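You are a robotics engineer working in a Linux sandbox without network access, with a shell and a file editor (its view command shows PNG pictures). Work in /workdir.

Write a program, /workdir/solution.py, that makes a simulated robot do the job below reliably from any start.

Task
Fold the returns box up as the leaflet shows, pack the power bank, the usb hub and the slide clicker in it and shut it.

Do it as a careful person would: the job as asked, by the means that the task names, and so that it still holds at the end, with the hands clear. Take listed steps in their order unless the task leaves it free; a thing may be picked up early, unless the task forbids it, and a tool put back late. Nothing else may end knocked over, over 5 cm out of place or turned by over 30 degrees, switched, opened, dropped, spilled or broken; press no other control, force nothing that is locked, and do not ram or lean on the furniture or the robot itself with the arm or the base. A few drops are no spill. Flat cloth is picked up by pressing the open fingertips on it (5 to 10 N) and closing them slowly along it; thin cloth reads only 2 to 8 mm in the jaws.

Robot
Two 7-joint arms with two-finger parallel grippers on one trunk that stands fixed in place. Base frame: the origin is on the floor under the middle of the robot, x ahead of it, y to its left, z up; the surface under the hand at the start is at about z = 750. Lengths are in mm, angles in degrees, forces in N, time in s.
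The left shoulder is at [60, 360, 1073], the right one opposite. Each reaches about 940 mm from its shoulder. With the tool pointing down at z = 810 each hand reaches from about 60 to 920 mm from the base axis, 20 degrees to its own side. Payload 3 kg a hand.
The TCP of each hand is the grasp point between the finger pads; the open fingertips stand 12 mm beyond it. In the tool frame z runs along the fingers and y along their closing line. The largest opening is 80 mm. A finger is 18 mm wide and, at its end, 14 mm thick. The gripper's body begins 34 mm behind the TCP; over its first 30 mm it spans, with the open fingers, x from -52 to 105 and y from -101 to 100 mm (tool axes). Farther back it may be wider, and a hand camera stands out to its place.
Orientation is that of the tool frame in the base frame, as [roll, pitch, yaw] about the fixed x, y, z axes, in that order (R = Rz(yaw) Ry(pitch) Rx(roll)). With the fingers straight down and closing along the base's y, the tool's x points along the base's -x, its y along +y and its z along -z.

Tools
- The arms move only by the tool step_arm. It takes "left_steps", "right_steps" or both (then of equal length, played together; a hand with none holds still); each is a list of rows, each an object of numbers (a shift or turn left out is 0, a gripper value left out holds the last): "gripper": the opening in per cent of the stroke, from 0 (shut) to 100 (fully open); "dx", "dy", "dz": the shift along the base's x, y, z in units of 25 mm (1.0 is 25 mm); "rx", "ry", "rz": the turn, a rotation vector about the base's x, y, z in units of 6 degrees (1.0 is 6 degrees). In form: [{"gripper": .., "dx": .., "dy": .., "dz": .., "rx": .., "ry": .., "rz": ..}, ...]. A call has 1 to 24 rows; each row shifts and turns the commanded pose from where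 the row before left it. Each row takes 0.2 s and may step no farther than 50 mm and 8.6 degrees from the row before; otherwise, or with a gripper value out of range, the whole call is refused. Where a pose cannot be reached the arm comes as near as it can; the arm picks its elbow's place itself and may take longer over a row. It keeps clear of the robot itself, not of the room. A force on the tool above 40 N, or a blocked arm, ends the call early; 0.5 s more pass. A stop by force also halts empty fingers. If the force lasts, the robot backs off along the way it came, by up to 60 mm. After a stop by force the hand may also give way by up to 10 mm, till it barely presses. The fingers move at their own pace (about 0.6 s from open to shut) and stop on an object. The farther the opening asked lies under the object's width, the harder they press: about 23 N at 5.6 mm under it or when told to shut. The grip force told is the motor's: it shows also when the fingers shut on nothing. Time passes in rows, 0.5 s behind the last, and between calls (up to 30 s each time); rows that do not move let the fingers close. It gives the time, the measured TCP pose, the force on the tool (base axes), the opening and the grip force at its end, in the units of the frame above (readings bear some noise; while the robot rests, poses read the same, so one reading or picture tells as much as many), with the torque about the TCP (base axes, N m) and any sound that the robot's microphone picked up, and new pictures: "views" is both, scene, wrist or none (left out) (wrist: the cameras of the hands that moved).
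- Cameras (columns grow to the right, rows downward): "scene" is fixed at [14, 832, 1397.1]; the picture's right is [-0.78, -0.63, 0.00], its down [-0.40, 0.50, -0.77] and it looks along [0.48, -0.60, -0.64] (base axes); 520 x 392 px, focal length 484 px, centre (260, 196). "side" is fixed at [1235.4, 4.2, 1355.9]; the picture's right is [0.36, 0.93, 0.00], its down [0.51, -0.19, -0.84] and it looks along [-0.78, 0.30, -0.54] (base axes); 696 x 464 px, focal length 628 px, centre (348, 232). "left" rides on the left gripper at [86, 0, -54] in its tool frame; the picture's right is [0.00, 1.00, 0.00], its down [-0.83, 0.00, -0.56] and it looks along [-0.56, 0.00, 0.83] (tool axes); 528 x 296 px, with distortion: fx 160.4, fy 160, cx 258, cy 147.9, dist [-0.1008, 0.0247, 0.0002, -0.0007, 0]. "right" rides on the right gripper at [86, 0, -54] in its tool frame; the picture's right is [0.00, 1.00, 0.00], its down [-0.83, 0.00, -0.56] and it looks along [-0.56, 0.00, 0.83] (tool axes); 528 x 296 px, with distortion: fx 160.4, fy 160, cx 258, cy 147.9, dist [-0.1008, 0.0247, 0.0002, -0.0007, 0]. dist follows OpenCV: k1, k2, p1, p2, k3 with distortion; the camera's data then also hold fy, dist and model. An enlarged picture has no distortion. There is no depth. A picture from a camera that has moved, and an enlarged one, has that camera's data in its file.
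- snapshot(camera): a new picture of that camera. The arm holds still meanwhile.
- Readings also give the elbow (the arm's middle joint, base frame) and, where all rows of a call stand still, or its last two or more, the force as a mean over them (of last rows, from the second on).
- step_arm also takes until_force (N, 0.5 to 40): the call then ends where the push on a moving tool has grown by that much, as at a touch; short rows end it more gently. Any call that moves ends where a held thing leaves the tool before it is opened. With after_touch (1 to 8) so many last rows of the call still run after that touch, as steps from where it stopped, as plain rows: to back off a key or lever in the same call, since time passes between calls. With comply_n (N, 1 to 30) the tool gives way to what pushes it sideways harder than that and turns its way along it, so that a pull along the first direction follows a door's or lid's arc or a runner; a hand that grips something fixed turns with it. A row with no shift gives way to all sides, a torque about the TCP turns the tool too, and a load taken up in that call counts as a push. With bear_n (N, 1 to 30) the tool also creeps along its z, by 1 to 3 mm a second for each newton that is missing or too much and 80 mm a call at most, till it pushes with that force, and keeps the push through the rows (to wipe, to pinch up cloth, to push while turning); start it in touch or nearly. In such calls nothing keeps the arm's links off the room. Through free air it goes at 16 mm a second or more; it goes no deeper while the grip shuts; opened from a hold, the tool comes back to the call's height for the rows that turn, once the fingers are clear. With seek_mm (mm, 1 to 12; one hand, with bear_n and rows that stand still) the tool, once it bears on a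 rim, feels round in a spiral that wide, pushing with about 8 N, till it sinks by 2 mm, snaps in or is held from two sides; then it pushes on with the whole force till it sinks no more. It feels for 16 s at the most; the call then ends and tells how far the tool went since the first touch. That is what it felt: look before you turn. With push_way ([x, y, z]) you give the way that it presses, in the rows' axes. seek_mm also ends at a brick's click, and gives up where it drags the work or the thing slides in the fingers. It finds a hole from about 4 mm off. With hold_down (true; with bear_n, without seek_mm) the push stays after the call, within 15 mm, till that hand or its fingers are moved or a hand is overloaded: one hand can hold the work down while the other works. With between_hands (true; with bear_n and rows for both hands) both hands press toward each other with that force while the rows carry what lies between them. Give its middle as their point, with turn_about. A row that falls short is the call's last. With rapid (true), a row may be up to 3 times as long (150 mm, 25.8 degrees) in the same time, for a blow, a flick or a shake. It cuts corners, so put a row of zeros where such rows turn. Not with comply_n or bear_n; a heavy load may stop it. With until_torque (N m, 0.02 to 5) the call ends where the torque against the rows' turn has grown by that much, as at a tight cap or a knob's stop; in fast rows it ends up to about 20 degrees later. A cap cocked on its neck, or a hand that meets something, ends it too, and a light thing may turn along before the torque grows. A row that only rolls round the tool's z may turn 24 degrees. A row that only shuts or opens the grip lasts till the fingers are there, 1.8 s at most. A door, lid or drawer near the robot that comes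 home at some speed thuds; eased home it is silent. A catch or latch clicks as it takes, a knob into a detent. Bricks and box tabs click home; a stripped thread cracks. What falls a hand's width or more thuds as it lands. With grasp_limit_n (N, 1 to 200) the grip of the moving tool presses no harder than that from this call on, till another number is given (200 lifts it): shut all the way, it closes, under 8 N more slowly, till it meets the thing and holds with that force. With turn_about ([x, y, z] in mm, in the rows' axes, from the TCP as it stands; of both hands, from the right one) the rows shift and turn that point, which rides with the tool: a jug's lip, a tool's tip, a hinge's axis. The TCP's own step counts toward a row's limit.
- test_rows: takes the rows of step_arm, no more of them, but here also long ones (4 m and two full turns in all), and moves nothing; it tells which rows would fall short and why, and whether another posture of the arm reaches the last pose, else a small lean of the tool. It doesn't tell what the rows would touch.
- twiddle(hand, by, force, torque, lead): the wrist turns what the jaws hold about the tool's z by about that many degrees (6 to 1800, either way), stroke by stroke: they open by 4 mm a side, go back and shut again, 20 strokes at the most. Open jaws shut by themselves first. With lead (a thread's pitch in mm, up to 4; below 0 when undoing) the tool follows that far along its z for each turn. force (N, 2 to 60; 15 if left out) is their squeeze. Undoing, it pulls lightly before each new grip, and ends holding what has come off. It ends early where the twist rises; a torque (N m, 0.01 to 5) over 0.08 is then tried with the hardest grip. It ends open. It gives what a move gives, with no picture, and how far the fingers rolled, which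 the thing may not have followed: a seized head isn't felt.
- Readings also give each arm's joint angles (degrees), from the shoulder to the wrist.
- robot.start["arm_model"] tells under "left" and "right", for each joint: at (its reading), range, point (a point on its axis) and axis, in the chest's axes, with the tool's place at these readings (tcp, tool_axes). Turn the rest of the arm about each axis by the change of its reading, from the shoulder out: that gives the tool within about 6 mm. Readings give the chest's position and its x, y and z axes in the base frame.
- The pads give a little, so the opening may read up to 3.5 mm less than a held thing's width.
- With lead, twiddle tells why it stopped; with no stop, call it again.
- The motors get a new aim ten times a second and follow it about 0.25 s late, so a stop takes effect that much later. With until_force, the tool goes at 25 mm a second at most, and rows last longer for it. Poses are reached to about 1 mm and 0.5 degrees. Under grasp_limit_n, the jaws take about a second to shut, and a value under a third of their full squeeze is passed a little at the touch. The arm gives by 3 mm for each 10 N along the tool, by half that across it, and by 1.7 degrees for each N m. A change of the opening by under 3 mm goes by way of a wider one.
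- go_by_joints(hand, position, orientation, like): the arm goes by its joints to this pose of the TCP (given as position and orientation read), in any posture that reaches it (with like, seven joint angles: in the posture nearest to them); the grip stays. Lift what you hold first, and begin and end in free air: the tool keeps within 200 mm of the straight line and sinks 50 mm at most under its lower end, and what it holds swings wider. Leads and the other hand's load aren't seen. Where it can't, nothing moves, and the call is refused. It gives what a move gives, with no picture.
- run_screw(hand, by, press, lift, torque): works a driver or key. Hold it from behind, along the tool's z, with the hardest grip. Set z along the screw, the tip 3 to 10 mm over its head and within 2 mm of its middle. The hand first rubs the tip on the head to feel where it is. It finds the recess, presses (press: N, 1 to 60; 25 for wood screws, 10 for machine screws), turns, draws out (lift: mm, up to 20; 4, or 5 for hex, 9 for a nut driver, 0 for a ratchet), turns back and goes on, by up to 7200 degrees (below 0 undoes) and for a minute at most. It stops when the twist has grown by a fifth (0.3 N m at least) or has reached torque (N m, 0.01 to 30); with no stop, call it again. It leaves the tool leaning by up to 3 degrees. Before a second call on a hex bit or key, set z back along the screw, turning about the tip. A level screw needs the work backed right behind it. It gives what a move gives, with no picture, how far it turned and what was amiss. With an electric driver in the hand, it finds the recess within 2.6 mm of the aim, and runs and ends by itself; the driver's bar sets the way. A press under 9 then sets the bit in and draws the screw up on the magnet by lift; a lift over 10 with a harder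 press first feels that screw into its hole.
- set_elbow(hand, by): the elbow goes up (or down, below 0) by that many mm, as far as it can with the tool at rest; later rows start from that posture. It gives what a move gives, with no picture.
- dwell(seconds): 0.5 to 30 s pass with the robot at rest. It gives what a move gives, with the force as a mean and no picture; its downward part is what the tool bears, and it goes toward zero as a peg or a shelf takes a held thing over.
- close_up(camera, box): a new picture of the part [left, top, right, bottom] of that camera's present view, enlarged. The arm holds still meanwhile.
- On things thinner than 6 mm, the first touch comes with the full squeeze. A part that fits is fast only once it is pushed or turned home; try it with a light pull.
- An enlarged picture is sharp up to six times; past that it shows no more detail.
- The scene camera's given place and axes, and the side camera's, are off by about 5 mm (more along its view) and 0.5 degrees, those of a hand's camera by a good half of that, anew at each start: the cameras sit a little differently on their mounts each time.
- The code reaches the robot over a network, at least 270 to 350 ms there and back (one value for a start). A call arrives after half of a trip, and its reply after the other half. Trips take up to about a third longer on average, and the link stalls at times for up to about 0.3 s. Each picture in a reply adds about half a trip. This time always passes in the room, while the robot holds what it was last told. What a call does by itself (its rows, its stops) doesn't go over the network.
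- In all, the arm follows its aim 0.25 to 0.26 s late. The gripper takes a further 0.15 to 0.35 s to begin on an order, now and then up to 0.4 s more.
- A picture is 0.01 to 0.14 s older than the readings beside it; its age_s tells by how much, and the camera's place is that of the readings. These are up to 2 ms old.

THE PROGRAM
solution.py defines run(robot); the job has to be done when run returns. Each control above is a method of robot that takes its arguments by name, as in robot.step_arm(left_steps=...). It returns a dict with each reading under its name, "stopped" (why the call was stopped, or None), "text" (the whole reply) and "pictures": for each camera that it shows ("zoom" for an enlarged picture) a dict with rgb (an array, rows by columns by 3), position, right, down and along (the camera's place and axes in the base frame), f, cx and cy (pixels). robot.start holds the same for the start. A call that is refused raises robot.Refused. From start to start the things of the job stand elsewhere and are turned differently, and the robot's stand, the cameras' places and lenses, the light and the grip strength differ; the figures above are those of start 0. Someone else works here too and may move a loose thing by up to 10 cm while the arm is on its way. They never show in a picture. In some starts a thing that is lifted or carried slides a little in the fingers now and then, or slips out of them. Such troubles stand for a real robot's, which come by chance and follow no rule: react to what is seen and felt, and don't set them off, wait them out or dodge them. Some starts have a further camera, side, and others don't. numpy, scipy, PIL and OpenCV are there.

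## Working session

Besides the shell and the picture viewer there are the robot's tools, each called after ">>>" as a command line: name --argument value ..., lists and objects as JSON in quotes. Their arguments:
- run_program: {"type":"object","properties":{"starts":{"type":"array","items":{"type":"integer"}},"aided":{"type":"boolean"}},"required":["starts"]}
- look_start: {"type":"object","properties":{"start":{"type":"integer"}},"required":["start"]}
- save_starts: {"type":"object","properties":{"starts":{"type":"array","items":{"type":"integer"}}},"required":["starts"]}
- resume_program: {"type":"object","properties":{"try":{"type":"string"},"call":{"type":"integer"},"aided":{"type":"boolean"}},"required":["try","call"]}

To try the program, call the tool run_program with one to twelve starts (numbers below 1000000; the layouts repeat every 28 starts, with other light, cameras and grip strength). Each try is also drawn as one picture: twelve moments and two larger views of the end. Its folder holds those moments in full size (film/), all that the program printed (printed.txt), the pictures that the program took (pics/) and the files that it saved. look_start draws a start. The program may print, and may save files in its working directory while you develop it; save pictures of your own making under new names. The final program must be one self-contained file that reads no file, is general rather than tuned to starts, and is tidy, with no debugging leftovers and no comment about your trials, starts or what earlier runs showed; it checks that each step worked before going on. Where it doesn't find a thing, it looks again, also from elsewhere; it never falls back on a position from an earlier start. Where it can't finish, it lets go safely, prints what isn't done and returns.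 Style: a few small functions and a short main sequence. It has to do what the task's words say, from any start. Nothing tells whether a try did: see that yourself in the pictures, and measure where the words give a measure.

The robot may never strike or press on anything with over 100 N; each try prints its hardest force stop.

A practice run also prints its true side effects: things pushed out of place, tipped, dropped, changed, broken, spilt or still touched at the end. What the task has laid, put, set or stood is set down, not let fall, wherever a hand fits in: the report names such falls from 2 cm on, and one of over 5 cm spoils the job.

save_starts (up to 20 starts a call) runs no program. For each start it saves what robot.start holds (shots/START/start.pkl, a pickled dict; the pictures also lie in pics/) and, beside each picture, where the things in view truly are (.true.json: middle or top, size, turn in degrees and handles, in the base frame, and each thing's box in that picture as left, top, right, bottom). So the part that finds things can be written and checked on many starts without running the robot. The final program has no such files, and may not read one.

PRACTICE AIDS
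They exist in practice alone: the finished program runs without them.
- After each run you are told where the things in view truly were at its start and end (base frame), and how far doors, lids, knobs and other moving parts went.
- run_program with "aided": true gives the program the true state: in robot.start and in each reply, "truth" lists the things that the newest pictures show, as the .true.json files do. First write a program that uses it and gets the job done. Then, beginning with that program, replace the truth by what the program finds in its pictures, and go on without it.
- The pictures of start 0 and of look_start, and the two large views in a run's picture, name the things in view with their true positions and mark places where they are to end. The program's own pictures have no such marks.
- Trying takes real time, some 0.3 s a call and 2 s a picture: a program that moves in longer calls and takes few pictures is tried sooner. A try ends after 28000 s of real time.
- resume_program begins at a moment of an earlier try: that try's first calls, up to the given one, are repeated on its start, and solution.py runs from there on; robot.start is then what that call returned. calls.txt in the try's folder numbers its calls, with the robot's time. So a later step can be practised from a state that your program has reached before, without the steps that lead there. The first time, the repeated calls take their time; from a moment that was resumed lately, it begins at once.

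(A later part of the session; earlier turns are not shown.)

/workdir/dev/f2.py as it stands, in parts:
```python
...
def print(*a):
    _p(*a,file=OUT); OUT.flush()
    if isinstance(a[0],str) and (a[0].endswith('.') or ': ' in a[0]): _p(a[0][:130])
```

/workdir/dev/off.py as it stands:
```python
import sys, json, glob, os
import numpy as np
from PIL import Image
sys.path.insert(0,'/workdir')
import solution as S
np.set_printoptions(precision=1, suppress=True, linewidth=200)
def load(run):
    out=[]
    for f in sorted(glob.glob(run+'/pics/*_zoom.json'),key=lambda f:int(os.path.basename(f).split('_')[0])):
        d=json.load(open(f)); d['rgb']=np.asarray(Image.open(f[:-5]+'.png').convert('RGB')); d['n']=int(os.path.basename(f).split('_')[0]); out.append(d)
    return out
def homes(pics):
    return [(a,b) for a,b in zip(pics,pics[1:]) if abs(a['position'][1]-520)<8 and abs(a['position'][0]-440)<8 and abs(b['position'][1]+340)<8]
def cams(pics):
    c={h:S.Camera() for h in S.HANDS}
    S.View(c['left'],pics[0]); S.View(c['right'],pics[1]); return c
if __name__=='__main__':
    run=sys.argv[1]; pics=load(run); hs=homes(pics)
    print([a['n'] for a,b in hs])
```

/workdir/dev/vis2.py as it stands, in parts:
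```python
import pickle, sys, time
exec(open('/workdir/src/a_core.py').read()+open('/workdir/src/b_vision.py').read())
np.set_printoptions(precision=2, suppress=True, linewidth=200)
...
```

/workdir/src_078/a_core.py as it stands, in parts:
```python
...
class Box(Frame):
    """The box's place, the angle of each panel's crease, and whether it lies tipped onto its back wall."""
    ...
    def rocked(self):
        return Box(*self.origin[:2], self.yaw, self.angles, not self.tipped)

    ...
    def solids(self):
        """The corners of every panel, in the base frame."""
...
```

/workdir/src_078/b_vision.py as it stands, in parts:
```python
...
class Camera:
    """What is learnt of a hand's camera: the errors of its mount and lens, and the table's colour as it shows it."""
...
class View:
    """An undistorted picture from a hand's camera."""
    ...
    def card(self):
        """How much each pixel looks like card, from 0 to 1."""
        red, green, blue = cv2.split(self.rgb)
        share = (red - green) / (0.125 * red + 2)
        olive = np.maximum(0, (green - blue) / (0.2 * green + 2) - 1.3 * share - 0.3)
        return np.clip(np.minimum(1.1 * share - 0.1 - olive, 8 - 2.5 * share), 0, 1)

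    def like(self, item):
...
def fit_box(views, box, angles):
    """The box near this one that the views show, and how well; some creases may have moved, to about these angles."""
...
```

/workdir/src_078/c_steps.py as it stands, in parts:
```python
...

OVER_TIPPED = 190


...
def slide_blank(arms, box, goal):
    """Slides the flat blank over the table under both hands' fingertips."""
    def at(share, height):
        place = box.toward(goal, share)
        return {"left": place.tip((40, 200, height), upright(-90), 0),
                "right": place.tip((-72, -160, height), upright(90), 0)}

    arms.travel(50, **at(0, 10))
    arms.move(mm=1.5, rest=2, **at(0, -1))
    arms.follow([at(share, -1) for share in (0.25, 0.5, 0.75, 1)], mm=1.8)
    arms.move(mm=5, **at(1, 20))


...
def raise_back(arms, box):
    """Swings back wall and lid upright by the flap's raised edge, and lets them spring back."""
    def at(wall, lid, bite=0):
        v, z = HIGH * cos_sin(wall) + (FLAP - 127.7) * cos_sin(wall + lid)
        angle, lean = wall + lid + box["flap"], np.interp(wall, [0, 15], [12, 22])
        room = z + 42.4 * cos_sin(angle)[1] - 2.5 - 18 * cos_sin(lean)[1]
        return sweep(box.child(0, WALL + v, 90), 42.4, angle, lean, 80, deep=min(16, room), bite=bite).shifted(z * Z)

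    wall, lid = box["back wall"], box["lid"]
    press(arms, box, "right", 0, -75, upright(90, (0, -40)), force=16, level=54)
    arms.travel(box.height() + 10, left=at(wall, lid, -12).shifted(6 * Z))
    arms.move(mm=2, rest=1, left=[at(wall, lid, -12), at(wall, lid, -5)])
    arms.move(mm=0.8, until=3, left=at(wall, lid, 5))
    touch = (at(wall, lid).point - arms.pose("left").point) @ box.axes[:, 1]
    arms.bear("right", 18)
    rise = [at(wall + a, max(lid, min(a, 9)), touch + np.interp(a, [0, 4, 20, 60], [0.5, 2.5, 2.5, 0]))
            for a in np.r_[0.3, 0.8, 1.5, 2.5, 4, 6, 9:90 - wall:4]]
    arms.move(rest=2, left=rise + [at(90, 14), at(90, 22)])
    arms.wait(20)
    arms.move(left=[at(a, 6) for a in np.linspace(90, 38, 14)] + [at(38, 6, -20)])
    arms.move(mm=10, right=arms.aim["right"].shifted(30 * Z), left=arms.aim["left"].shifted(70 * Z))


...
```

View /workdir/v/m.png

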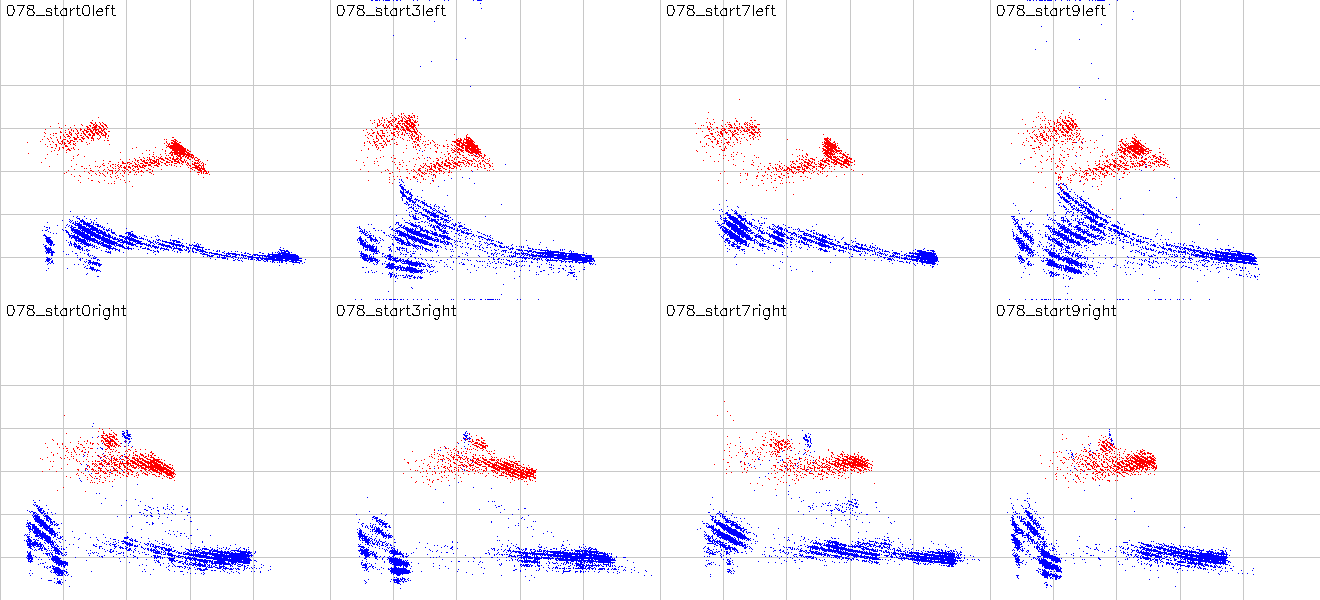

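```bash
cd /workdir; cat > dev/off10.py <<'E'
import sys,pickle,cv2,glob; sys.path.insert(0,'/workdir/dev')
from off import *
from multiprocessing import Pool
cv2.setNumThreads(1)
STEP={f.__name__:list(c) for f,c in S.TRAY+S.BACK+S.LID+S.SHUT}
STEP.update(roll_front=['front wall','wall top','inner wall'],seat_tabs=['front wall','wall top','inner wall'])
def mk(top,slope,cap):
    def card(self):
        red,green,blue=cv2.split(self.rgb)
        share=(red-green)/(0.125*red+2)
        olive=np.maximum(0,(green-blue)/(0.2*green+2)-1.3*share-0.3)
        shade=0.09+np.clip(slope*(top-green/self.camera.white[1]),0,cap)
        return np.clip(np.minimum((share-shade)/(1-shade)-olive,8-2.5*share),0,1).astype(np.float32)
    return card
V=[mk(0,0,0),mk(.7,1.7,.55),mk(.6,1.7,.45)]
def job(a):
    run,i=a; L=pickle.load(open(run+'/log.pkl','rb')); e=L[i]
    cams={h:S.Camera() for h in S.HANDS}
    for h in cams: cams[h].error,cams[h].white=e['cams'][h]
    A=e['est'][2]; tipped=A['base']>0
    box=S.Box(*e['est'][0][:2],e['est'][1],A,tipped)
    keys=list(dict.fromkeys(STEP.get(e['tag'],[])+(['back wall','lid'] if 25<A['back wall']<60 else [])))
    views=[S.View(cams[h],p) for h,p in e['views'][-2:]]; T=e['T']; out=[]
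    for c in V:
        S.View.card=c; b,m=S.fit_box(views,box,{k:box[k] for k in keys})
        So=dict(zip(S.PANELS,b.solids()))
        perr=np.linalg.norm((b.origin-T['returns box']['centre'])[:2]) if not tipped else np.nan
        aerr=[b[k]-T[k]['now'] for k in keys if k in T and k not in('back wall','wall top','inner wall') and not(k=='lid' and 25<A['back wall']<60)]
        lerr=(b['back wall']+b['lid']-T['back wall']['now']-T['lid']['now']) if 25<A['back wall']<60 and not tipped and T['back wall']['now']>20 else np.nan
        m2=S.fit_box(views,box.rocked(),{k:box[k] for k in keys})[1] if 25<A['back wall']<60 else np.nan
        out.append((m,perr,max(map(abs,aerr)) if aerr else np.nan,lerr,m2))
    return run,e['tag'],out
if __name__=='__main__':
    J=[]
    for run in sorted(sum((glob.glob('runs/'+p) for p in sys.argv[1:]),[])):
        L=pickle.load(open(run+'/log.pkl','rb'))
        J+=[(run,i) for i,e in enumerate(L) if e['tag'] not in('find','find_all','packed') and len(e['views'])>=2 and i>3]
    R=Pool().map(job,J); np.set_printoptions(precision=2)
    import warnings; warnings.simplefilter('ignore')
    for tag in dict.fromkeys(r[1] for r in R):
        a=np.array([r[2] for r in R if r[1]==tag])
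        print(f'{tag:17}',len(a),'minmatch',a[...,0].min(0),'pos',np.nanmean(a[...,1],0).round(1),'ang',np.nanmax(a[...,2],0).round(0),'lid',np.nanmax(abs(a[...,3]),0).round(0),'wrong',np.nanmax(a[...,4],0))
E
nproc; time timeout 560 python3 dev/off10.py '078_*'
```

```text
2
slide_blank       7 minmatch [0.81 0.83 0.83] pos [1.1 1.2 1.2] ang [nan nan nan] lid [nan nan nan] wrong [nan nan nan]
raise_far_panels  4 minmatch [0.8  0.83 0.83] pos [1. 1. 1.] ang [4. 3. 3.] lid [nan nan nan] wrong [nan nan nan]
fold_near_side    4 minmatch [0.83 0.84 0.85] pos [1.2 1.2 1.2] ang [3. 4. 3.] lid [nan nan nan] wrong [nan nan nan]
fold_far_side     4 minmatch [0.84 0.84 0.85] pos [1.2 1.3 1.2] ang [2. 2. 2.] lid [nan nan nan] wrong [nan nan nan]
fold_front_ears   4 minmatch [0.84 0.84 0.85] pos [1.3 1.4 1.4] ang [2. 3. 2.] lid [nan nan nan] wrong [nan nan nan]
fold_back_ears    4 minmatch [0.84 0.85 0.85] pos [1.2 1.4 1.3] ang [2. 2. 2.] lid [nan nan nan] wrong [nan nan nan]
raise_front       4 minmatch [0.83 0.84 0.84] pos [1.4 1.5 1.4] ang [1. 1. 1.] lid [nan nan nan] wrong [nan nan nan]
roll_front        5 minmatch [0.85 0.85 0.86] pos [1.  1.2 1.1] ang [2. 2. 2.] lid [nan nan nan] wrong [nan nan nan]
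seat_tabs         4 minmatch [0.86 0.87 0.87] pos [1.1 1.2 1.2] ang [2. 2. 2.] lid [nan nan nan] wrong [nan nan nan]
raise_flap        4 minmatch [0.85 0.87 0.87] pos [1.1 1.2 1. ] ang [1. 1. 1.] lid [nan nan nan] wrong [nan nan nan]
raise_back        4 minmatch [0.81 0.86 0.85] pos [1.2 1.3 1.3] ang [3. 2. 2.] lid [1. 2. 1.] wrong [0.32 0.32 0.32]
rock              8 minmatch [0.6  0.74 0.71] pos [1.2 1.1 1.1] ang [nan nan nan] lid [6. 2. 2.] wrong [0.55 0.58 0.58]
fold_far_wing     4 minmatch [0.81 0.87 0.86] pos [nan nan nan] ang [3. 3. 3.] lid [nan nan nan] wrong [0.29 0.33 0.34]
fold_near_wing    4 minmatch [0.81 0.88 0.87] pos [nan nan nan] ang [4. 1. 2.] lid [nan nan nan] wrong [0.31 0.35 0.35]
fold_flap         4 minmatch [0.83 0.88 0.87] pos [nan nan nan] ang [1. 2. 1.] lid [nan nan nan] wrong [0.35 0.41 0.37]
slide_tray        9 minmatch [0.75 0.81 0.79] pos [1.2 1.2 1.2] ang [nan nan nan] lid [1. 2. 2.] wrong [0.55 0.56 0.57]
carry             12 minmatch [0.73 0.77 0.76] pos [1.2 1.2 1.1] ang [nan nan nan] lid [2. 3. 3.] wrong [0.31 0.31 0.3 ]
tuck_lid          4 minmatch [0.88 0.86 0.87] pos [1.5 1.6 1.6] ang [2. 2. 2.] lid [nan nan nan] wrong [nan nan nan]
press_lid         4 minmatch [0.88 0.87 0.88] pos [1.5 1.5 1.5] ang [5. 6. 3.] lid [nan nan nan] wrong [nan nan nan]
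real	4m27.986s
user	8m24.686s
sys	0m11.928s
```

```bash
cd /workdir; python3 - <<'E'
p='src/b_vision.py'; s=open(p).read()
old='''        """How much each pixel looks like card, from 0 to 1."""
        red, green, blue = cv2.split(self.rgb)
        share = (red - green) / (0.125 * red + 2)
        olive = np.maximum(0, (green - blue) / (0.2 * green + 2) - 1.3 * share - 0.3)
        return np.clip(np.minimum(1.1 * share - 0.1 - olive, 8 - 2.5 * share), 0, 1)
'''
new='''        """How much each pixel looks like card, from 0 to 1; the table takes on some of that colour in the box's shade."""
        red, green, blue = cv2.split(self.rgb)
        share = (red - green) / (0.125 * red + 2)
        olive = np.maximum(0, (green - blue) / (0.2 * green + 2) - 1.3 * share - 0.3)
        shade = 0.09 + np.clip(1.7 * (0.6 - green / self.camera.white[1]), 0, 0.45)
        return np.clip(np.minimum((share - shade) / (1 - shade) - olive, 8 - 2.5 * share), 0, 1)
'''
assert old in s; open(p,'w').write(s.replace(old,new))
E
python3 - <<'E'
import pickle,glob,numpy as np
np.set_printoptions(precision=1,suppress=True,linewidth=200)
for run in sorted(glob.glob('/workdir/runs/07[78]_*')):
    M=pickle.load(open(run+'/moves.pkl','rb')); S=[m for m in M if m[0]=='slide_blank' and m[2]=='step_arm']
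    out=[]
    for i,(tag,n,c,a,r,aim) in enumerate(S):
        rows=a.get('right_steps',[])
        if len(rows) and 'left_steps' in a and abs(r['right_position'][2]-765)<4:
            d=lambda h:25*np.hypot(a[h+'_steps'][0].get('dx',0),a[h+'_steps'][0].get('dy',0))
            out.append(f"[{len(rows)}r {d('left'):.1f}/{d('right'):.1f} rz{6*rows[0].get('rz',0):.2f} L{np.array(r['left_wrist_force']).round()} R{np.array(r['right_wrist_force']).round()}{' STOP '+r['stopped'][11:30] if r['stopped'] else ''}]")
    k=[i for i,o in enumerate(out) if 'STOP' in o]
    print(run[-11:],len(out),*(out[max(0,k[0]-2):k[0]+1] if k else out[:2]))
E
```

```text
/077_start0 13 [10r 0.0/0.0 rz0.00 L[1. 1. 3.] R[ 0. -1.  8.]] [24r 1.5/1.8 rz0.10 L[1. 4. 8.] R[-1.  2.  6.]]
077_start14 4 [10r 0.0/0.0 rz0.00 L[-1. -2.  9.] R[-3. -2. 12.]] [24r 1.6/1.8 rz-0.19 L[-1.  5.  9.] R[ 2.  1. 10.]]
077_start22 14 [24r 1.8/1.7 rz0.08 L[ 3.  4. 11.] R[1. 2. 9.]] [24r 1.8/1.7 rz0.08 L[ 1.  2. 11.] R[ 1.  3. 10.]] [24r 1.8/1.7 rz0.08 L[1. 0. 1.] R[-0.  0.  0.] STOP row 9 (right hand):]
/077_start3 11 [24r 1.8/1.6 rz0.07 L[ 4.  3. 10.] R[2. 3. 8.]] [24r 1.8/1.6 rz0.07 L[ 1.  4. 10.] R[1. 3. 9.]] [24r 1.8/1.6 rz0.07 L[-0.  0.  0.] R[-0. -0.  1.] STOP row 6 (left hand): ]
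/077_start7 11 [10r 0.0/0.0 rz0.00 L[-1.  0.  4.] R[-0.  0.  6.]] [24r 1.8/1.8 rz0.02 L[0. 2. 7.] R[0. 2. 7.]]
/077_start9 9 [10r 0.0/0.0 rz0.00 L[-2.  1.  9.] R[-1. -1.  4.]] [24r 1.4/1.8 rz-0.18 L[0. 4. 9.] R[2. 0. 7.]]
/078_start0 13 [24r 1.6/1.8 rz0.11 L[-0.  3.  8.] R[-1. -1.  4.]] [24r 1.6/1.8 rz0.11 L[ 1.  5. 12.] R[-0.  3.  3.]] [24r 1.7/1.8 rz0.11 L[ 0. -1.  2.] R[ 0. -0. -1.] STOP row 8 (right hand):]
/078_start3 9 [10r 0.0/0.0 rz0.00 L[-3.  0.  7.] R[-3. -0. 10.]] [24r 1.8/1.6 rz0.07 L[2. 4. 8.] R[ 1.  1. 10.]]
/078_start7 12 [24r 1.8/1.8 rz0.02 L[ 1.  3. 10.] R[1. 4. 9.]] [24r 1.8/1.8 rz0.02 L[0. 3. 9.] R[2. 3. 9.]] [12r 1.8/1.8 rz0.02 L[0. 0. 1.] R[-0.  0.  2.] STOP row 8 (right hand):]
/078_start9 9 [10r 0.0/0.0 rz0.00 L[-2.  2.  3.] R[-2. -2.  5.]] [24r 1.4/1.8 rz-0.18 L[-1.  1.  3.] R[1. 2. 6.]]
```

```bash
cd /workdir; python3 - <<'E'
p='src/c_steps.py'; s=open(p).read()
s=s.replace('for share in (0.25, 0.5, 0.75, 1)], mm=1.8)','for share in (0.25, 0.5, 0.75, 1)], mm=1.4)')
s=s.replace('OVER_TIPPED = 190\n','OVER_TIPPED = 190  # A height that clears the box when it lies tipped back.\n')
s=s.replace('''    """Swings back wall and lid upright by the flap's raised edge, and lets them spring back."""''','''    """Feels for the flap's raised edge, swings back wall and lid upright by it, and lets them spring back."""''')
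open(p,'w').write(s)
E
./mk.sh src/*.py dev/w2.py dev/f2.py
```

```text
(no output)
```

>>> run_program --starts '[1,2,4,5,6,8,10,11,14,15,16,22]' --aided true

```text
start 1: the program ran to its end; ended at 1387 s after 499 calls; force stops 0; side effects: none; picture: runs/079_start1/film.png
truly, at the start (base frame, mm): returns box middle [649.0, 244.0, 751.0], turned -2.0 degrees; power bank middle [448.0, -81.0, 760.0], turned 101.0 degrees; returns box inside top [649.0, 245.0, 753.0], turned -2.0 degrees; usb hub middle [582.0, -121.0, 759.0], turned -77.0 degrees; slide clicker middle [714.0, -30.0, 760.0], turned 15.0 degrees; returns box left side middle [522.0, 249.0, 751.0], turned to 0.0 degrees (shut 90.0, open 0.0); returns box left front ear middle [518.0, 147.0, 751.0], turned to -0.0 degrees (shut 90.0, open 0.0); returns box left back ear middle [527.0, 351.0, 751.0], turned to 0.0 degrees (shut 90.0, open 0.0); returns box front wall middle [645.0, 142.0, 751.0], turned to -0.0 degrees (shut 90.0, open 0.0); returns box wall top middle [644.0, 113.0, 751.0], turned to -0.0 degrees (shut 90.0, open 0.0); returns box back wall middle [654.0, 346.0, 751.0], turned to -0.0 degrees (shut 90.0, open 0.0); returns box inner wall middle [642.0, 84.0, 751.0], turned to -0.0 degrees (shut 90.0, open 0.0); returns box left lid wing middle [541.0, 451.0, 751.0], turned to 0.0 degrees (shut 90.0, open 0.0); returns box lid middle [658.0, 443.0, 751.0], turned to 0.0 degrees (shut 90.0, open 0.0); returns box right side middle [776.0, 238.0, 751.0], turned to 0.0 degrees (shut 90.0, open 0.0); returns box right front ear middle [772.0, 136.0, 751.0], turned to -0.0 degrees (shut 90.0, open 0.0)
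truly, at the end (base frame, mm): returns box middle [489.0, 2.0, 751.0], turned -90.0 degrees; power bank middle [495.0, 66.0, 763.0], turned 89.0 degrees; returns box inside top [491.0, 2.0, 753.0], turned -90.0 degrees; usb hub middle [492.0, 8.0, 762.0], turned 179.0 degrees; slide clicker middle [492.0, -51.0, 763.0], turned -90.0 degrees; returns box right lid wing middle [493.0, -96.0, 783.0], turned to 87.9 degrees (shut 90.0, open 0.0); returns box right side middle [489.0, -100.0, 777.0], turned to 89.3 degrees (shut 90.0, open 0.0); returns box right front ear middle [416.0, -70.0, 777.0], turned to 89.6 degrees (shut 90.0, open 0.0); returns box right back ear middle [563.0, -71.0, 777.0], turned to 89.5 degrees (shut 90.0, open 0.0); returns box wall top middle [416.0, 2.0, 803.0], turned to 86.5 degrees (shut 90.0, open 0.0); returns box lid middle [496.0, 2.0, 802.0], turned to 92.3 degrees (shut 90.0, open 0.0); returns box lid flap middle [430.0, 2.0, 781.0], turned to 103.3 degrees (shut 90.0, open 0.0); returns box inner wall middle [419.0, 2.0, 778.0], turned to 92.7 degrees (shut 90.0, open 0.0); returns box front wall middle [412.0, 2.0, 777.0], turned to 89.4 degrees (shut 90.0, open 0.0)
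truly, parts that move: returns box left side turns from 90 (shut) to 0 (open) degrees: 0 at the start, 0 to 152 on the way, 89.9 at the end; returns box left front ear turns from 90 (shut) to 0 (open) degrees: -0 at the start, -49.5 to 151.1 on the way, 89.6 at the end; returns box left back ear turns from 90 (shut) to 0 (open) degrees: 0 at the start, -49.4 to 151 on the way, 89.4 at the end; returns box front wall turns from 90 (shut) to 0 (open) degrees: -0 at the start, -2.4 to 90.5 on the way, 89.4 at the end; returns box wall top turns from 90 (shut) to 0 (open) degrees: -0 at the start, -0.2 to 98.1 on the way, 86.5 at the end; returns box back wall turns from 90 (shut) to 0 (open) degrees: -0 at the start, -1.1 to 40 on the way, 34.8 at the end; returns box inner wall turns from 90 (shut) to 0 (open) degrees: -0 at the start, -0 to 110 on the way, 92.7 at the end; returns box left lid wing turns from 90 (shut) to 0 (open) degrees: 0 at the start, 0 to 103.6 on the way, 88 at the end
The box is folded up, packed and shut.

start 2: the program ran to its end; ended at 1300 s after 472 calls; force stops 0; side effects: none; picture: runs/079_start2/film.png
truly, at the start (base frame, mm): returns box middle [494.0, 263.0, 751.0], turned 41.0 degrees; power bank middle [470.0, 12.0, 760.0], turned -127.0 degrees; returns box inside top [492.0, 264.0, 753.0], turned 41.0 degrees; usb hub middle [455.0, -183.0, 759.0], turned 176.0 degrees; slide clicker middle [661.0, -34.0, 760.0], turned 14.0 degrees; returns box back wall middle [427.0, 341.0, 751.0], turned to -0.0 degrees (shut 90.0, open 0.0); returns box left back ear middle [331.0, 257.0, 751.0], turned to 0.0 degrees (shut 90.0, open 0.0); returns box left side middle [397.0, 180.0, 751.0], turned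 to 0.0 degrees (shut 90.0, open 0.0); returns box right back ear middle [524.0, 423.0, 751.0], turned to 0.0 degrees (shut 90.0, open 0.0); returns box right side middle [590.0, 346.0, 751.0], turned to 0.0 degrees (shut 90.0, open 0.0); returns box lid middle [364.0, 414.0, 751.0], turned to -0.0 degrees (shut 90.0, open 0.0); returns box front wall middle [560.0, 185.0, 751.0], turned to -0.0 degrees (shut 90.0, open 0.0); returns box left lid wing middle [273.0, 341.0, 751.0], turned to 0.0 degrees (shut 90.0, open 0.0); returns box wall top middle [579.0, 163.0, 751.0], turned to -0.0 degrees (shut 90.0, open 0.0); returns box right lid wing middle [450.0, 492.0, 751.0], turned to 0.0 degrees (shut 90.0, open 0.0); returns box left front ear middle [464.0, 102.0, 751.0], turned to -0.0 degrees (shut 90.0, open 0.0)
truly, at the end (base frame, mm): returns box middle [437.0, 2.0, 751.0], turned -89.0 degrees; power bank middle [438.0, 67.0, 763.0], turned 91.0 degrees; returns box inside top [439.0, 2.0, 753.0], turned -89.0 degrees; usb hub middle [440.0, 6.0, 762.0], turned -179.0 degrees; slide clicker middle [442.0, -51.0, 763.0], turned -89.0 degrees; returns box right lid wing middle [441.0, -96.0, 783.0], turned to 87.8 degrees (shut 90.0, open 0.0); returns box right side middle [440.0, -100.0, 777.0], turned to 89.4 degrees (shut 90.0, open 0.0); returns box right front ear middle [366.0, -72.0, 777.0], turned to 89.6 degrees (shut 90.0, open 0.0); returns box right back ear middle [512.0, -70.0, 777.0], turned to 90.0 degrees (shut 90.0, open 0.0); returns box lid middle [442.0, 2.0, 803.0], turned to 89.3 degrees (shut 90.0, open 0.0); returns box wall top middle [364.0, 0.0, 803.0], turned to 85.1 degrees (shut 90.0, open 0.0); returns box lid flap middle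 [375.0, 0.0, 782.0], turned to 103.3 degrees (shut 90.0, open 0.0); returns box inner wall middle [368.0, 0.0, 778.0], turned to 94.1 degrees (shut 90.0, open 0.0); returns box front wall middle [361.0, 0.0, 777.0], turned to 89.5 degrees (shut 90.0, open 0.0); returns box back wall middle [514.0, 3.0, 777.0], turned to 90.5 degrees (shut 90.0, open 0.0)
truly, parts that move: returns box back wall turns from 90 (shut) to 0 (open) degrees: -0 at the start, -1.1 to 90.5 on the way, 90.5 at the end; returns box left back ear turns from 90 (shut) to 0 (open) degrees: 0 at the start, -40.8 to 151.5 on the way, 89.6 at the end; returns box left side turns from 90 (shut) to 0 (open) degrees: 0 at the start, 0 to 149.7 on the way, 89.9 at the end; returns box right back ear turns from 90 (shut) to 0 (open) degrees: 0 at the start, -46.8 to 150.8 on the way, 90 at the end; returns box right side turns from 90 (shut) to 0 (open) degrees: 0 at the start, 0 to 151.3 on the way, 89.4 at the end; returns box lid turns from 90 (shut) to 0 (open) degrees: -0 at the start, -0.2 to 89.3 on the way, 89.3 at the end; returns box front wall turns from 90 (shut) to 0 (open) degrees: -0 at the start, -0.4 to 90.5 on the way, 89.5 at the end; returns box left lid wing turns from 90 (shut) to 0 (open) degrees: 0 at the start, 0 to 102.1 on the way, 87.9 at the end
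The box is folded up, packed and shut.

start 4: the program ran to its end; ended at 1410 s after 500 calls; force stops 0; side effects: none; picture: runs/079_start4/film.png
truly, at the start (base frame, mm): returns box middle [618.0, 61.0, 751.0], turned 24.0 degrees; power bank middle [510.0, -283.0, 760.0], turned -46.0 degrees; returns box inside top [617.0, 63.0, 753.0], turned 24.0 degrees; usb hub middle [641.0, -220.0, 759.0], turned -70.0 degrees; slide clicker middle [742.0, -223.0, 760.0], turned -49.0 degrees; returns box back wall middle [577.0, 155.0, 751.0], turned to -0.0 degrees (shut 90.0, open 0.0); returns box left back ear middle [461.0, 103.0, 751.0], turned to 0.0 degrees (shut 90.0, open 0.0); returns box left side middle [502.0, 10.0, 751.0], turned to 0.0 degrees (shut 90.0, open 0.0); returns box lid middle [538.0, 243.0, 751.0], turned to -0.0 degrees (shut 90.0, open 0.0); returns box left lid wing middle [430.0, 200.0, 751.0], turned to 0.0 degrees (shut 90.0, open 0.0); returns box right back ear middle [694.0, 205.0, 751.0], turned to 0.0 degrees (shut 90.0, open 0.0); returns box front wall middle [659.0, -33.0, 751.0], turned to -0.0 degrees (shut 90.0, open 0.0); returns box lid flap middle [501.0, 328.0, 751.0], turned to -0.0 degrees (shut 90.0, open 0.0); returns box right lid wing middle [643.0, 293.0, 751.0], turned to 0.0 degrees (shut 90.0, open 0.0); returns box left front ear middle [543.0, -84.0, 751.0], turned to -0.0 degrees (shut 90.0, open 0.0); returns box right side middle [735.0, 112.0, 751.0], turned to 0.0 degrees (shut 90.0, open 0.0)
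truly, at the end (base frame, mm): returns box middle [540.0, 2.0, 751.0], turned -91.0 degrees; power bank middle [544.0, 63.0, 763.0], turned -91.0 degrees; returns box inside top [541.0, 2.0, 753.0], turned -91.0 degrees; usb hub middle [544.0, 5.0, 762.0], turned 179.0 degrees; slide clicker middle [544.0, -52.0, 763.0], turned -91.0 degrees; returns box right lid wing middle [540.0, -96.0, 783.0], turned to 88.0 degrees (shut 90.0, open 0.0); returns box right side middle [538.0, -100.0, 777.0], turned to 89.9 degrees (shut 90.0, open 0.0); returns box right front ear middle [465.0, -70.0, 777.0], turned to 89.6 degrees (shut 90.0, open 0.0); returns box wall top middle [466.0, 3.0, 803.0], turned to 85.2 degrees (shut 90.0, open 0.0); returns box lid middle [544.0, 2.0, 802.0], turned to 89.5 degrees (shut 90.0, open 0.0); returns box right back ear middle [612.0, -72.0, 777.0], turned to 90.0 degrees (shut 90.0, open 0.0); returns box lid flap middle [478.0, 3.0, 782.0], turned to 103.3 degrees (shut 90.0, open 0.0); returns box inner wall middle [470.0, 3.0, 778.0], turned to 94.0 degrees (shut 90.0, open 0.0); returns box front wall middle [463.0, 3.0, 777.0], turned to 89.5 degrees (shut 90.0, open 0.0)
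truly, parts that move: returns box back wall turns from 90 (shut) to 0 (open) degrees: -0 at the start, -0.4 to 44 on the way, 37.3 at the end; returns box left back ear turns from 90 (shut) to 0 (open) degrees: 0 at the start, -44.1 to 151.4 on the way, 90 at the end; returns box left side turns from 90 (shut) to 0 (open) degrees: 0 at the start, 0 to 150.5 on the way, 89.9 at the end; returns box lid turns from 90 (shut) to 0 (open) degrees: -0 at the start, -0.1 to 89.5 on the way, 89.5 at the end; returns box left lid wing turns from 90 (shut) to 0 (open) degrees: 0 at the start, 0 to 102.3 on the way, 88 at the end; returns box right back ear turns from 90 (shut) to 0 (open) degrees: 0 at the start, -45.9 to 150.8 on the way, 90 at the end; returns box front wall turns from 90 (shut) to 0 (open) degrees: -0 at the start, -1 to 90.5 on the way, 89.5 at the end; returns box lid flap turns from 90 (shut) to 0 (open) degrees: -0 at the start, -0 to 172 on the way, 103.3 at the end
The box is folded up, packed and shut.

start 5: the program ran to its end; ended at 1372 s after 483 calls; force stops 0; side effects: none; picture: runs/079_start5/film.png
truly, at the start (base frame, mm): returns box middle [496.0, 156.0, 751.0], turned -24.0 degrees; power bank middle [696.0, -86.0, 760.0], turned 152.0 degrees; returns box inside top [497.0, 157.0, 753.0], turned -24.0 degrees; usb hub middle [595.0, -101.0, 759.0], turned 83.0 degrees; slide clicker middle [754.0, -217.0, 760.0], turned -44.0 degrees; returns box back wall middle [537.0, 249.0, 751.0], turned to -0.0 degrees (shut 90.0, open 0.0); returns box right back ear middle [653.0, 198.0, 751.0], turned to 0.0 degrees (shut 90.0, open 0.0); returns box lid middle [576.0, 338.0, 751.0], turned to 0.0 degrees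 (shut 90.0, open 0.0); returns box right lid wing middle [684.0, 294.0, 751.0], turned to 0.0 degrees (shut 90.0, open 0.0); leaflet middle [849.0, 226.0, 883.0], turned -106.0 degrees; returns box right side middle [612.0, 104.0, 751.0], turned to 0.0 degrees (shut 90.0, open 0.0); returns box lid flap middle [614.0, 423.0, 751.0], turned to 0.0 degrees (shut 90.0, open 0.0); returns box left back ear middle [421.0, 300.0, 751.0], turned to 0.0 degrees (shut 90.0, open 0.0); returns box left lid wing middle [471.0, 388.0, 751.0], turned to 0.0 degrees (shut 90.0, open 0.0); returns box left side middle [380.0, 207.0, 751.0], turned to 0.0 degrees (shut 90.0, open 0.0); returns box front wall middle [455.0, 62.0, 751.0], turned to -0.0 degrees (shut 90.0, open 0.0)
truly, at the end (base frame, mm): returns box middle [437.0, 1.0, 751.0], turned -90.0 degrees; power bank middle [439.0, 66.0, 763.0], turned 89.0 degrees; returns box inside top [438.0, 1.0, 753.0], turned -90.0 degrees; usb hub middle [433.0, 5.0, 762.0], turned 0.0 degrees; slide clicker middle [440.0, -53.0, 763.0], turned -90.0 degrees; returns box right lid wing middle [439.0, -97.0, 784.0], turned to 87.9 degrees (shut 90.0, open 0.0); returns box right side middle [437.0, -101.0, 777.0], turned to 89.7 degrees (shut 90.0, open 0.0); returns box right back ear middle [510.0, -72.0, 777.0], turned to 90.0 degrees (shut 90.0, open 0.0); returns box right front ear middle [364.0, -72.0, 777.0], turned to 89.6 degrees (shut 90.0, open 0.0); returns box lid middle [441.0, 1.0, 803.0], turned to 89.1 degrees (shut 90.0, open 0.0); returns box wall top middle [363.0, 0.0, 803.0], turned to 83.9 degrees (shut 90.0, open 0.0); returns box lid flap middle [374.0, 0.0, 783.0], turned to 103.3 degrees (shut 90.0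, open 0.0); returns box inner wall middle [367.0, 0.0, 778.0], turned to 95.3 degrees (shut 90.0, open 0.0); returns box back wall middle [513.0, 1.0, 777.0], turned to 90.4 degrees (shut 90.0, open 0.0); returns box front wall middle [360.0, 0.0, 777.0], turned to 89.5 degrees (shut 90.0, open 0.0)
truly, parts that move: returns box back wall turns from 90 (shut) to 0 (open) degrees: -0 at the start, -1.1 to 90.4 on the way, 90.4 at the end; returns box right back ear turns from 90 (shut) to 0 (open) degrees: 0 at the start, -41.4 to 151.3 on the way, 90 at the end; returns box lid turns from 90 (shut) to 0 (open) degrees: 0 at the start, -0.1 to 89.2 on the way, 89.1 at the end; returns box right lid wing turns from 90 (shut) to 0 (open) degrees: 0 at the start, -0.1 to 102.2 on the way, 87.9 at the end; returns box right side turns from 90 (shut) to 0 (open) degrees: 0 at the start, 0 to 149.9 on the way, 89.7 at the end; returns box lid flap turns from 90 (shut) to 0 (open) degrees: 0 at the start, 0 to 172 on the way, 103.3 at the end; returns box left back ear turns from 90 (shut) to 0 (open) degrees: 0 at the start, -36.4 to 151 on the way, 90 at the end; returns box left lid wing turns from 90 (shut) to 0 (open) degrees: 0 at the start, 0 to 101 on the way, 87.9 at the end
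The box is folded up, packed and shut.

start 6: the program ran to its end; ended at 1315 s after 474 calls; force stops 0; side effects: none; picture: runs/079_start6/film.png
truly, at the start (base frame, mm): returns box middle [576.0, 181.0, 751.0], turned -21.0 degrees; power bank middle [845.0, -191.0, 760.0], turned -126.0 degrees; returns box inside top [576.0, 182.0, 753.0], turned -21.0 degrees; usb hub middle [501.0, -98.0, 759.0], turned -65.0 degrees; slide clicker middle [694.0, -152.0, 760.0], turned -65.0 degrees; returns box left back ear middle [494.0, 322.0, 751.0], turned to 0.0 degrees (shut 90.0, open 0.0); returns box left side middle [457.0, 227.0, 751.0], turned to 0.0 degrees (shut 90.0, open 0.0); returns box back wall middle [613.0, 276.0, 751.0], turned to -0.0 degrees (shut 90.0, open 0.0); returns box left lid wing middle [540.0, 412.0, 751.0], turned to 0.0 degrees (shut 90.0, open 0.0); returns box left front ear middle [420.0, 131.0, 751.0], turned to -0.0 degrees (shut 90.0, open 0.0); returns box lid middle [648.0, 367.0, 751.0], turned to 0.0 degrees (shut 90.0, open 0.0); returns box front wall middle [539.0, 85.0, 751.0], turned to -0.0 degrees (shut 90.0, open 0.0); returns box wall top middle [528.0, 59.0, 751.0], turned to -0.0 degrees (shut 90.0, open 0.0); returns box right back ear middle [731.0, 230.0, 751.0], turned to 0.0 degrees (shut 90.0, open 0.0); returns box right side middle [694.0, 135.0, 751.0], turned to 0.0 degrees (shut 90.0, open 0.0); returns box inner wall middle [518.0, 32.0, 751.0], turned to -0.0 degrees (shut 90.0, open 0.0)
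truly, at the end (base frame, mm): returns box middle [528.0, -2.0, 751.0], turned -90.0 degrees; power bank middle [535.0, 63.0, 763.0], turned 88.0 degrees; returns box inside top [529.0, -2.0, 753.0], turned -90.0 degrees; usb hub middle [527.0, 5.0, 762.0], turned 179.0 degrees; slide clicker middle [529.0, -52.0, 763.0], turned -92.0 degrees; returns box right lid wing middle [531.0, -99.0, 782.0], turned to 87.9 degrees (shut 90.0, open 0.0); returns box right side middle [527.0, -103.0, 777.0], turned to 89.7 degrees (shut 90.0, open 0.0); returns box right front ear middle [453.0, -73.0, 777.0], turned to 89.6 degrees (shut 90.0, open 0.0); returns box wall top middle [454.0, -1.0, 803.0], turned to 86.0 degrees (shut 90.0, open 0.0); returns box lid middle [534.0, -2.0, 801.0], turned to 93.1 degrees (shut 90.0, open 0.0); returns box right back ear middle [600.0, -75.0, 777.0], turned to 89.5 degrees (shut 90.0, open 0.0); returns box lid flap middle [468.0, -1.0, 780.0], turned to 103.3 degrees (shut 90.0, open 0.0); returns box inner wall middle [458.0, -1.0, 778.0], turned to 93.1 degrees (shut 90.0, open 0.0); returns box front wall middle [451.0, -1.0, 777.0], turned to 89.4 degrees (shut 90.0, open 0.0)
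truly, parts that move: returns box left back ear turns from 90 (shut) to 0 (open) degrees: 0 at the start, -46 to 151.4 on the way, 89.4 at the end; returns box left side turns from 90 (shut) to 0 (open) degrees: 0 at the start, 0 to 151.1 on the way, 89.8 at the end; returns box back wall turns from 90 (shut) to 0 (open) degrees: -0 at the start, -0.4 to 42.9 on the way, 37.6 at the end; returns box left lid wing turns from 90 (shut) to 0 (open) degrees: 0 at the start, 0 to 101 on the way, 87.9 at the end; returns box left front ear turns from 90 (shut) to 0 (open) degrees: -0 at the start, -46.1 to 151.2 on the way, 89.6 at the end; returns box lid turns from 90 (shut) to 0 (open) degrees: 0 at the start, -0.2 to 93.1 on the way, 93.1 at the end; returns box front wall turns from 90 (shut) to 0 (open) degrees: -0 at the start, -3.3 to 90.5 on the way, 89.4 at the end; returns box wall top turns from 90 (shut) to 0 (open) degrees: -0 at the start, -0.3 to 97.4 on the way, 86 at the end
The box is folded up, packed and shut.

start 8: the program ran to its end; ended at 1338 s after 481 calls; force stops 0; side effects: none; picture: runs/079_start8/film.png
truly, at the start (base frame, mm): returns box middle [704.0, 194.0, 751.0], turned -1.0 degrees; power bank middle [481.0, -118.0, 760.0], turned 20.0 degrees; returns box inside top [704.0, 196.0, 753.0], turned -1.0 degrees; usb hub middle [605.0, -81.0, 759.0], turned -60.0 degrees; slide clicker middle [799.0, -72.0, 760.0], turned 72.0 degrees; returns box left back ear middle [579.0, 298.0, 751.0], turned to 0.0 degrees (shut 90.0, open 0.0); returns box left lid wing middle [591.0, 398.0, 751.0], turned to 0.0 degrees (shut 90.0, open 0.0); returns box back wall middle [706.0, 296.0, 751.0], turned to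 -0.0 degrees (shut 90.0, open 0.0); returns box lid middle [707.0, 393.0, 751.0], turned to 0.0 degrees (shut 90.0, open 0.0); returns box left side middle [577.0, 196.0, 751.0], turned to 0.0 degrees (shut 90.0, open 0.0); returns box lid flap middle [709.0, 486.0, 751.0], turned to 0.0 degrees (shut 90.0, open 0.0); returns box right lid wing middle [824.0, 395.0, 751.0], turned to 0.0 degrees (shut 90.0, open 0.0); returns box left front ear middle [576.0, 93.0, 751.0], turned to -0.0 degrees (shut 90.0, open 0.0); returns box right back ear middle [833.0, 294.0, 751.0], turned to 0.0 degrees (shut 90.0, open 0.0); returns box front wall middle [703.0, 92.0, 751.0], turned to -0.0 degrees (shut 90.0, open 0.0); returns box inner wall middle [702.0, 35.0, 751.0], turned to -0.0 degrees (shut 90.0, open 0.0)
truly, at the end (base frame, mm): returns box middle [539.0, 0.0, 751.0], turned -90.0 degrees; power bank middle [540.0, 67.0, 763.0], turned -90.0 degrees; returns box inside top [541.0, 0.0, 753.0], turned -90.0 degrees; usb hub middle [543.0, 5.0, 762.0], turned -180.0 degrees; slide clicker middle [542.0, -49.0, 763.0], turned 90.0 degrees; returns box right lid wing middle [541.0, -98.0, 784.0], turned to 87.8 degrees (shut 90.0, open 0.0); returns box right side middle [540.0, -102.0, 777.0], turned to 89.2 degrees (shut 90.0, open 0.0); returns box right front ear middle [466.0, -73.0, 777.0], turned to 89.6 degrees (shut 90.0, open 0.0); returns box wall top middle [466.0, 0.0, 803.0], turned to 85.0 degrees (shut 90.0, open 0.0); returns box lid middle [544.0, 0.0, 804.0], turned to 88.7 degrees (shut 90.0, open 0.0); returns box right back ear middle [613.0, -73.0, 777.0], turned to 90.0 degrees (shut 90.0, open 0.0); returns box lid flap middle [477.0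, 0.0, 784.0], turned to 103.3 degrees (shut 90.0, open 0.0); returns box inner wall middle [470.0, 0.0, 778.0], turned to 94.1 degrees (shut 90.0, open 0.0); returns box front wall middle [462.0, 0.0, 777.0], turned to 89.5 degrees (shut 90.0, open 0.0)
truly, parts that move: returns box left back ear turns from 90 (shut) to 0 (open) degrees: 0 at the start, -48.2 to 151.4 on the way, 90 at the end; returns box left lid wing turns from 90 (shut) to 0 (open) degrees: 0 at the start, 0 to 99.3 on the way, 87.9 at the end; returns box back wall turns from 90 (shut) to 0 (open) degrees: -0 at the start, -1.7 to 44 on the way, 39.3 at the end; returns box lid turns from 90 (shut) to 0 (open) degrees: 0 at the start, -0.1 to 88.7 on the way, 88.7 at the end; returns box left side turns from 90 (shut) to 0 (open) degrees: 0 at the start, 0 to 151.6 on the way, 89.7 at the end; returns box lid flap turns from 90 (shut) to 0 (open) degrees: 0 at the start, 0 to 172 on the way, 103.3 at the end; returns box right lid wing turns from 90 (shut) to 0 (open) degrees: 0 at the start, -0.1 to 98.9 on the way, 87.8 at the end; returns box left front ear turns from 90 (shut) to 0 (open) degrees: -0 at the start, -48.2 to 152 on the way, 89.6 at the end
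The box is folded up, packed and shut.

start 10: the program ran to its end; ended at 1337 s after 471 calls; force stops 0; side effects: none; picture: runs/079_start10/film.png
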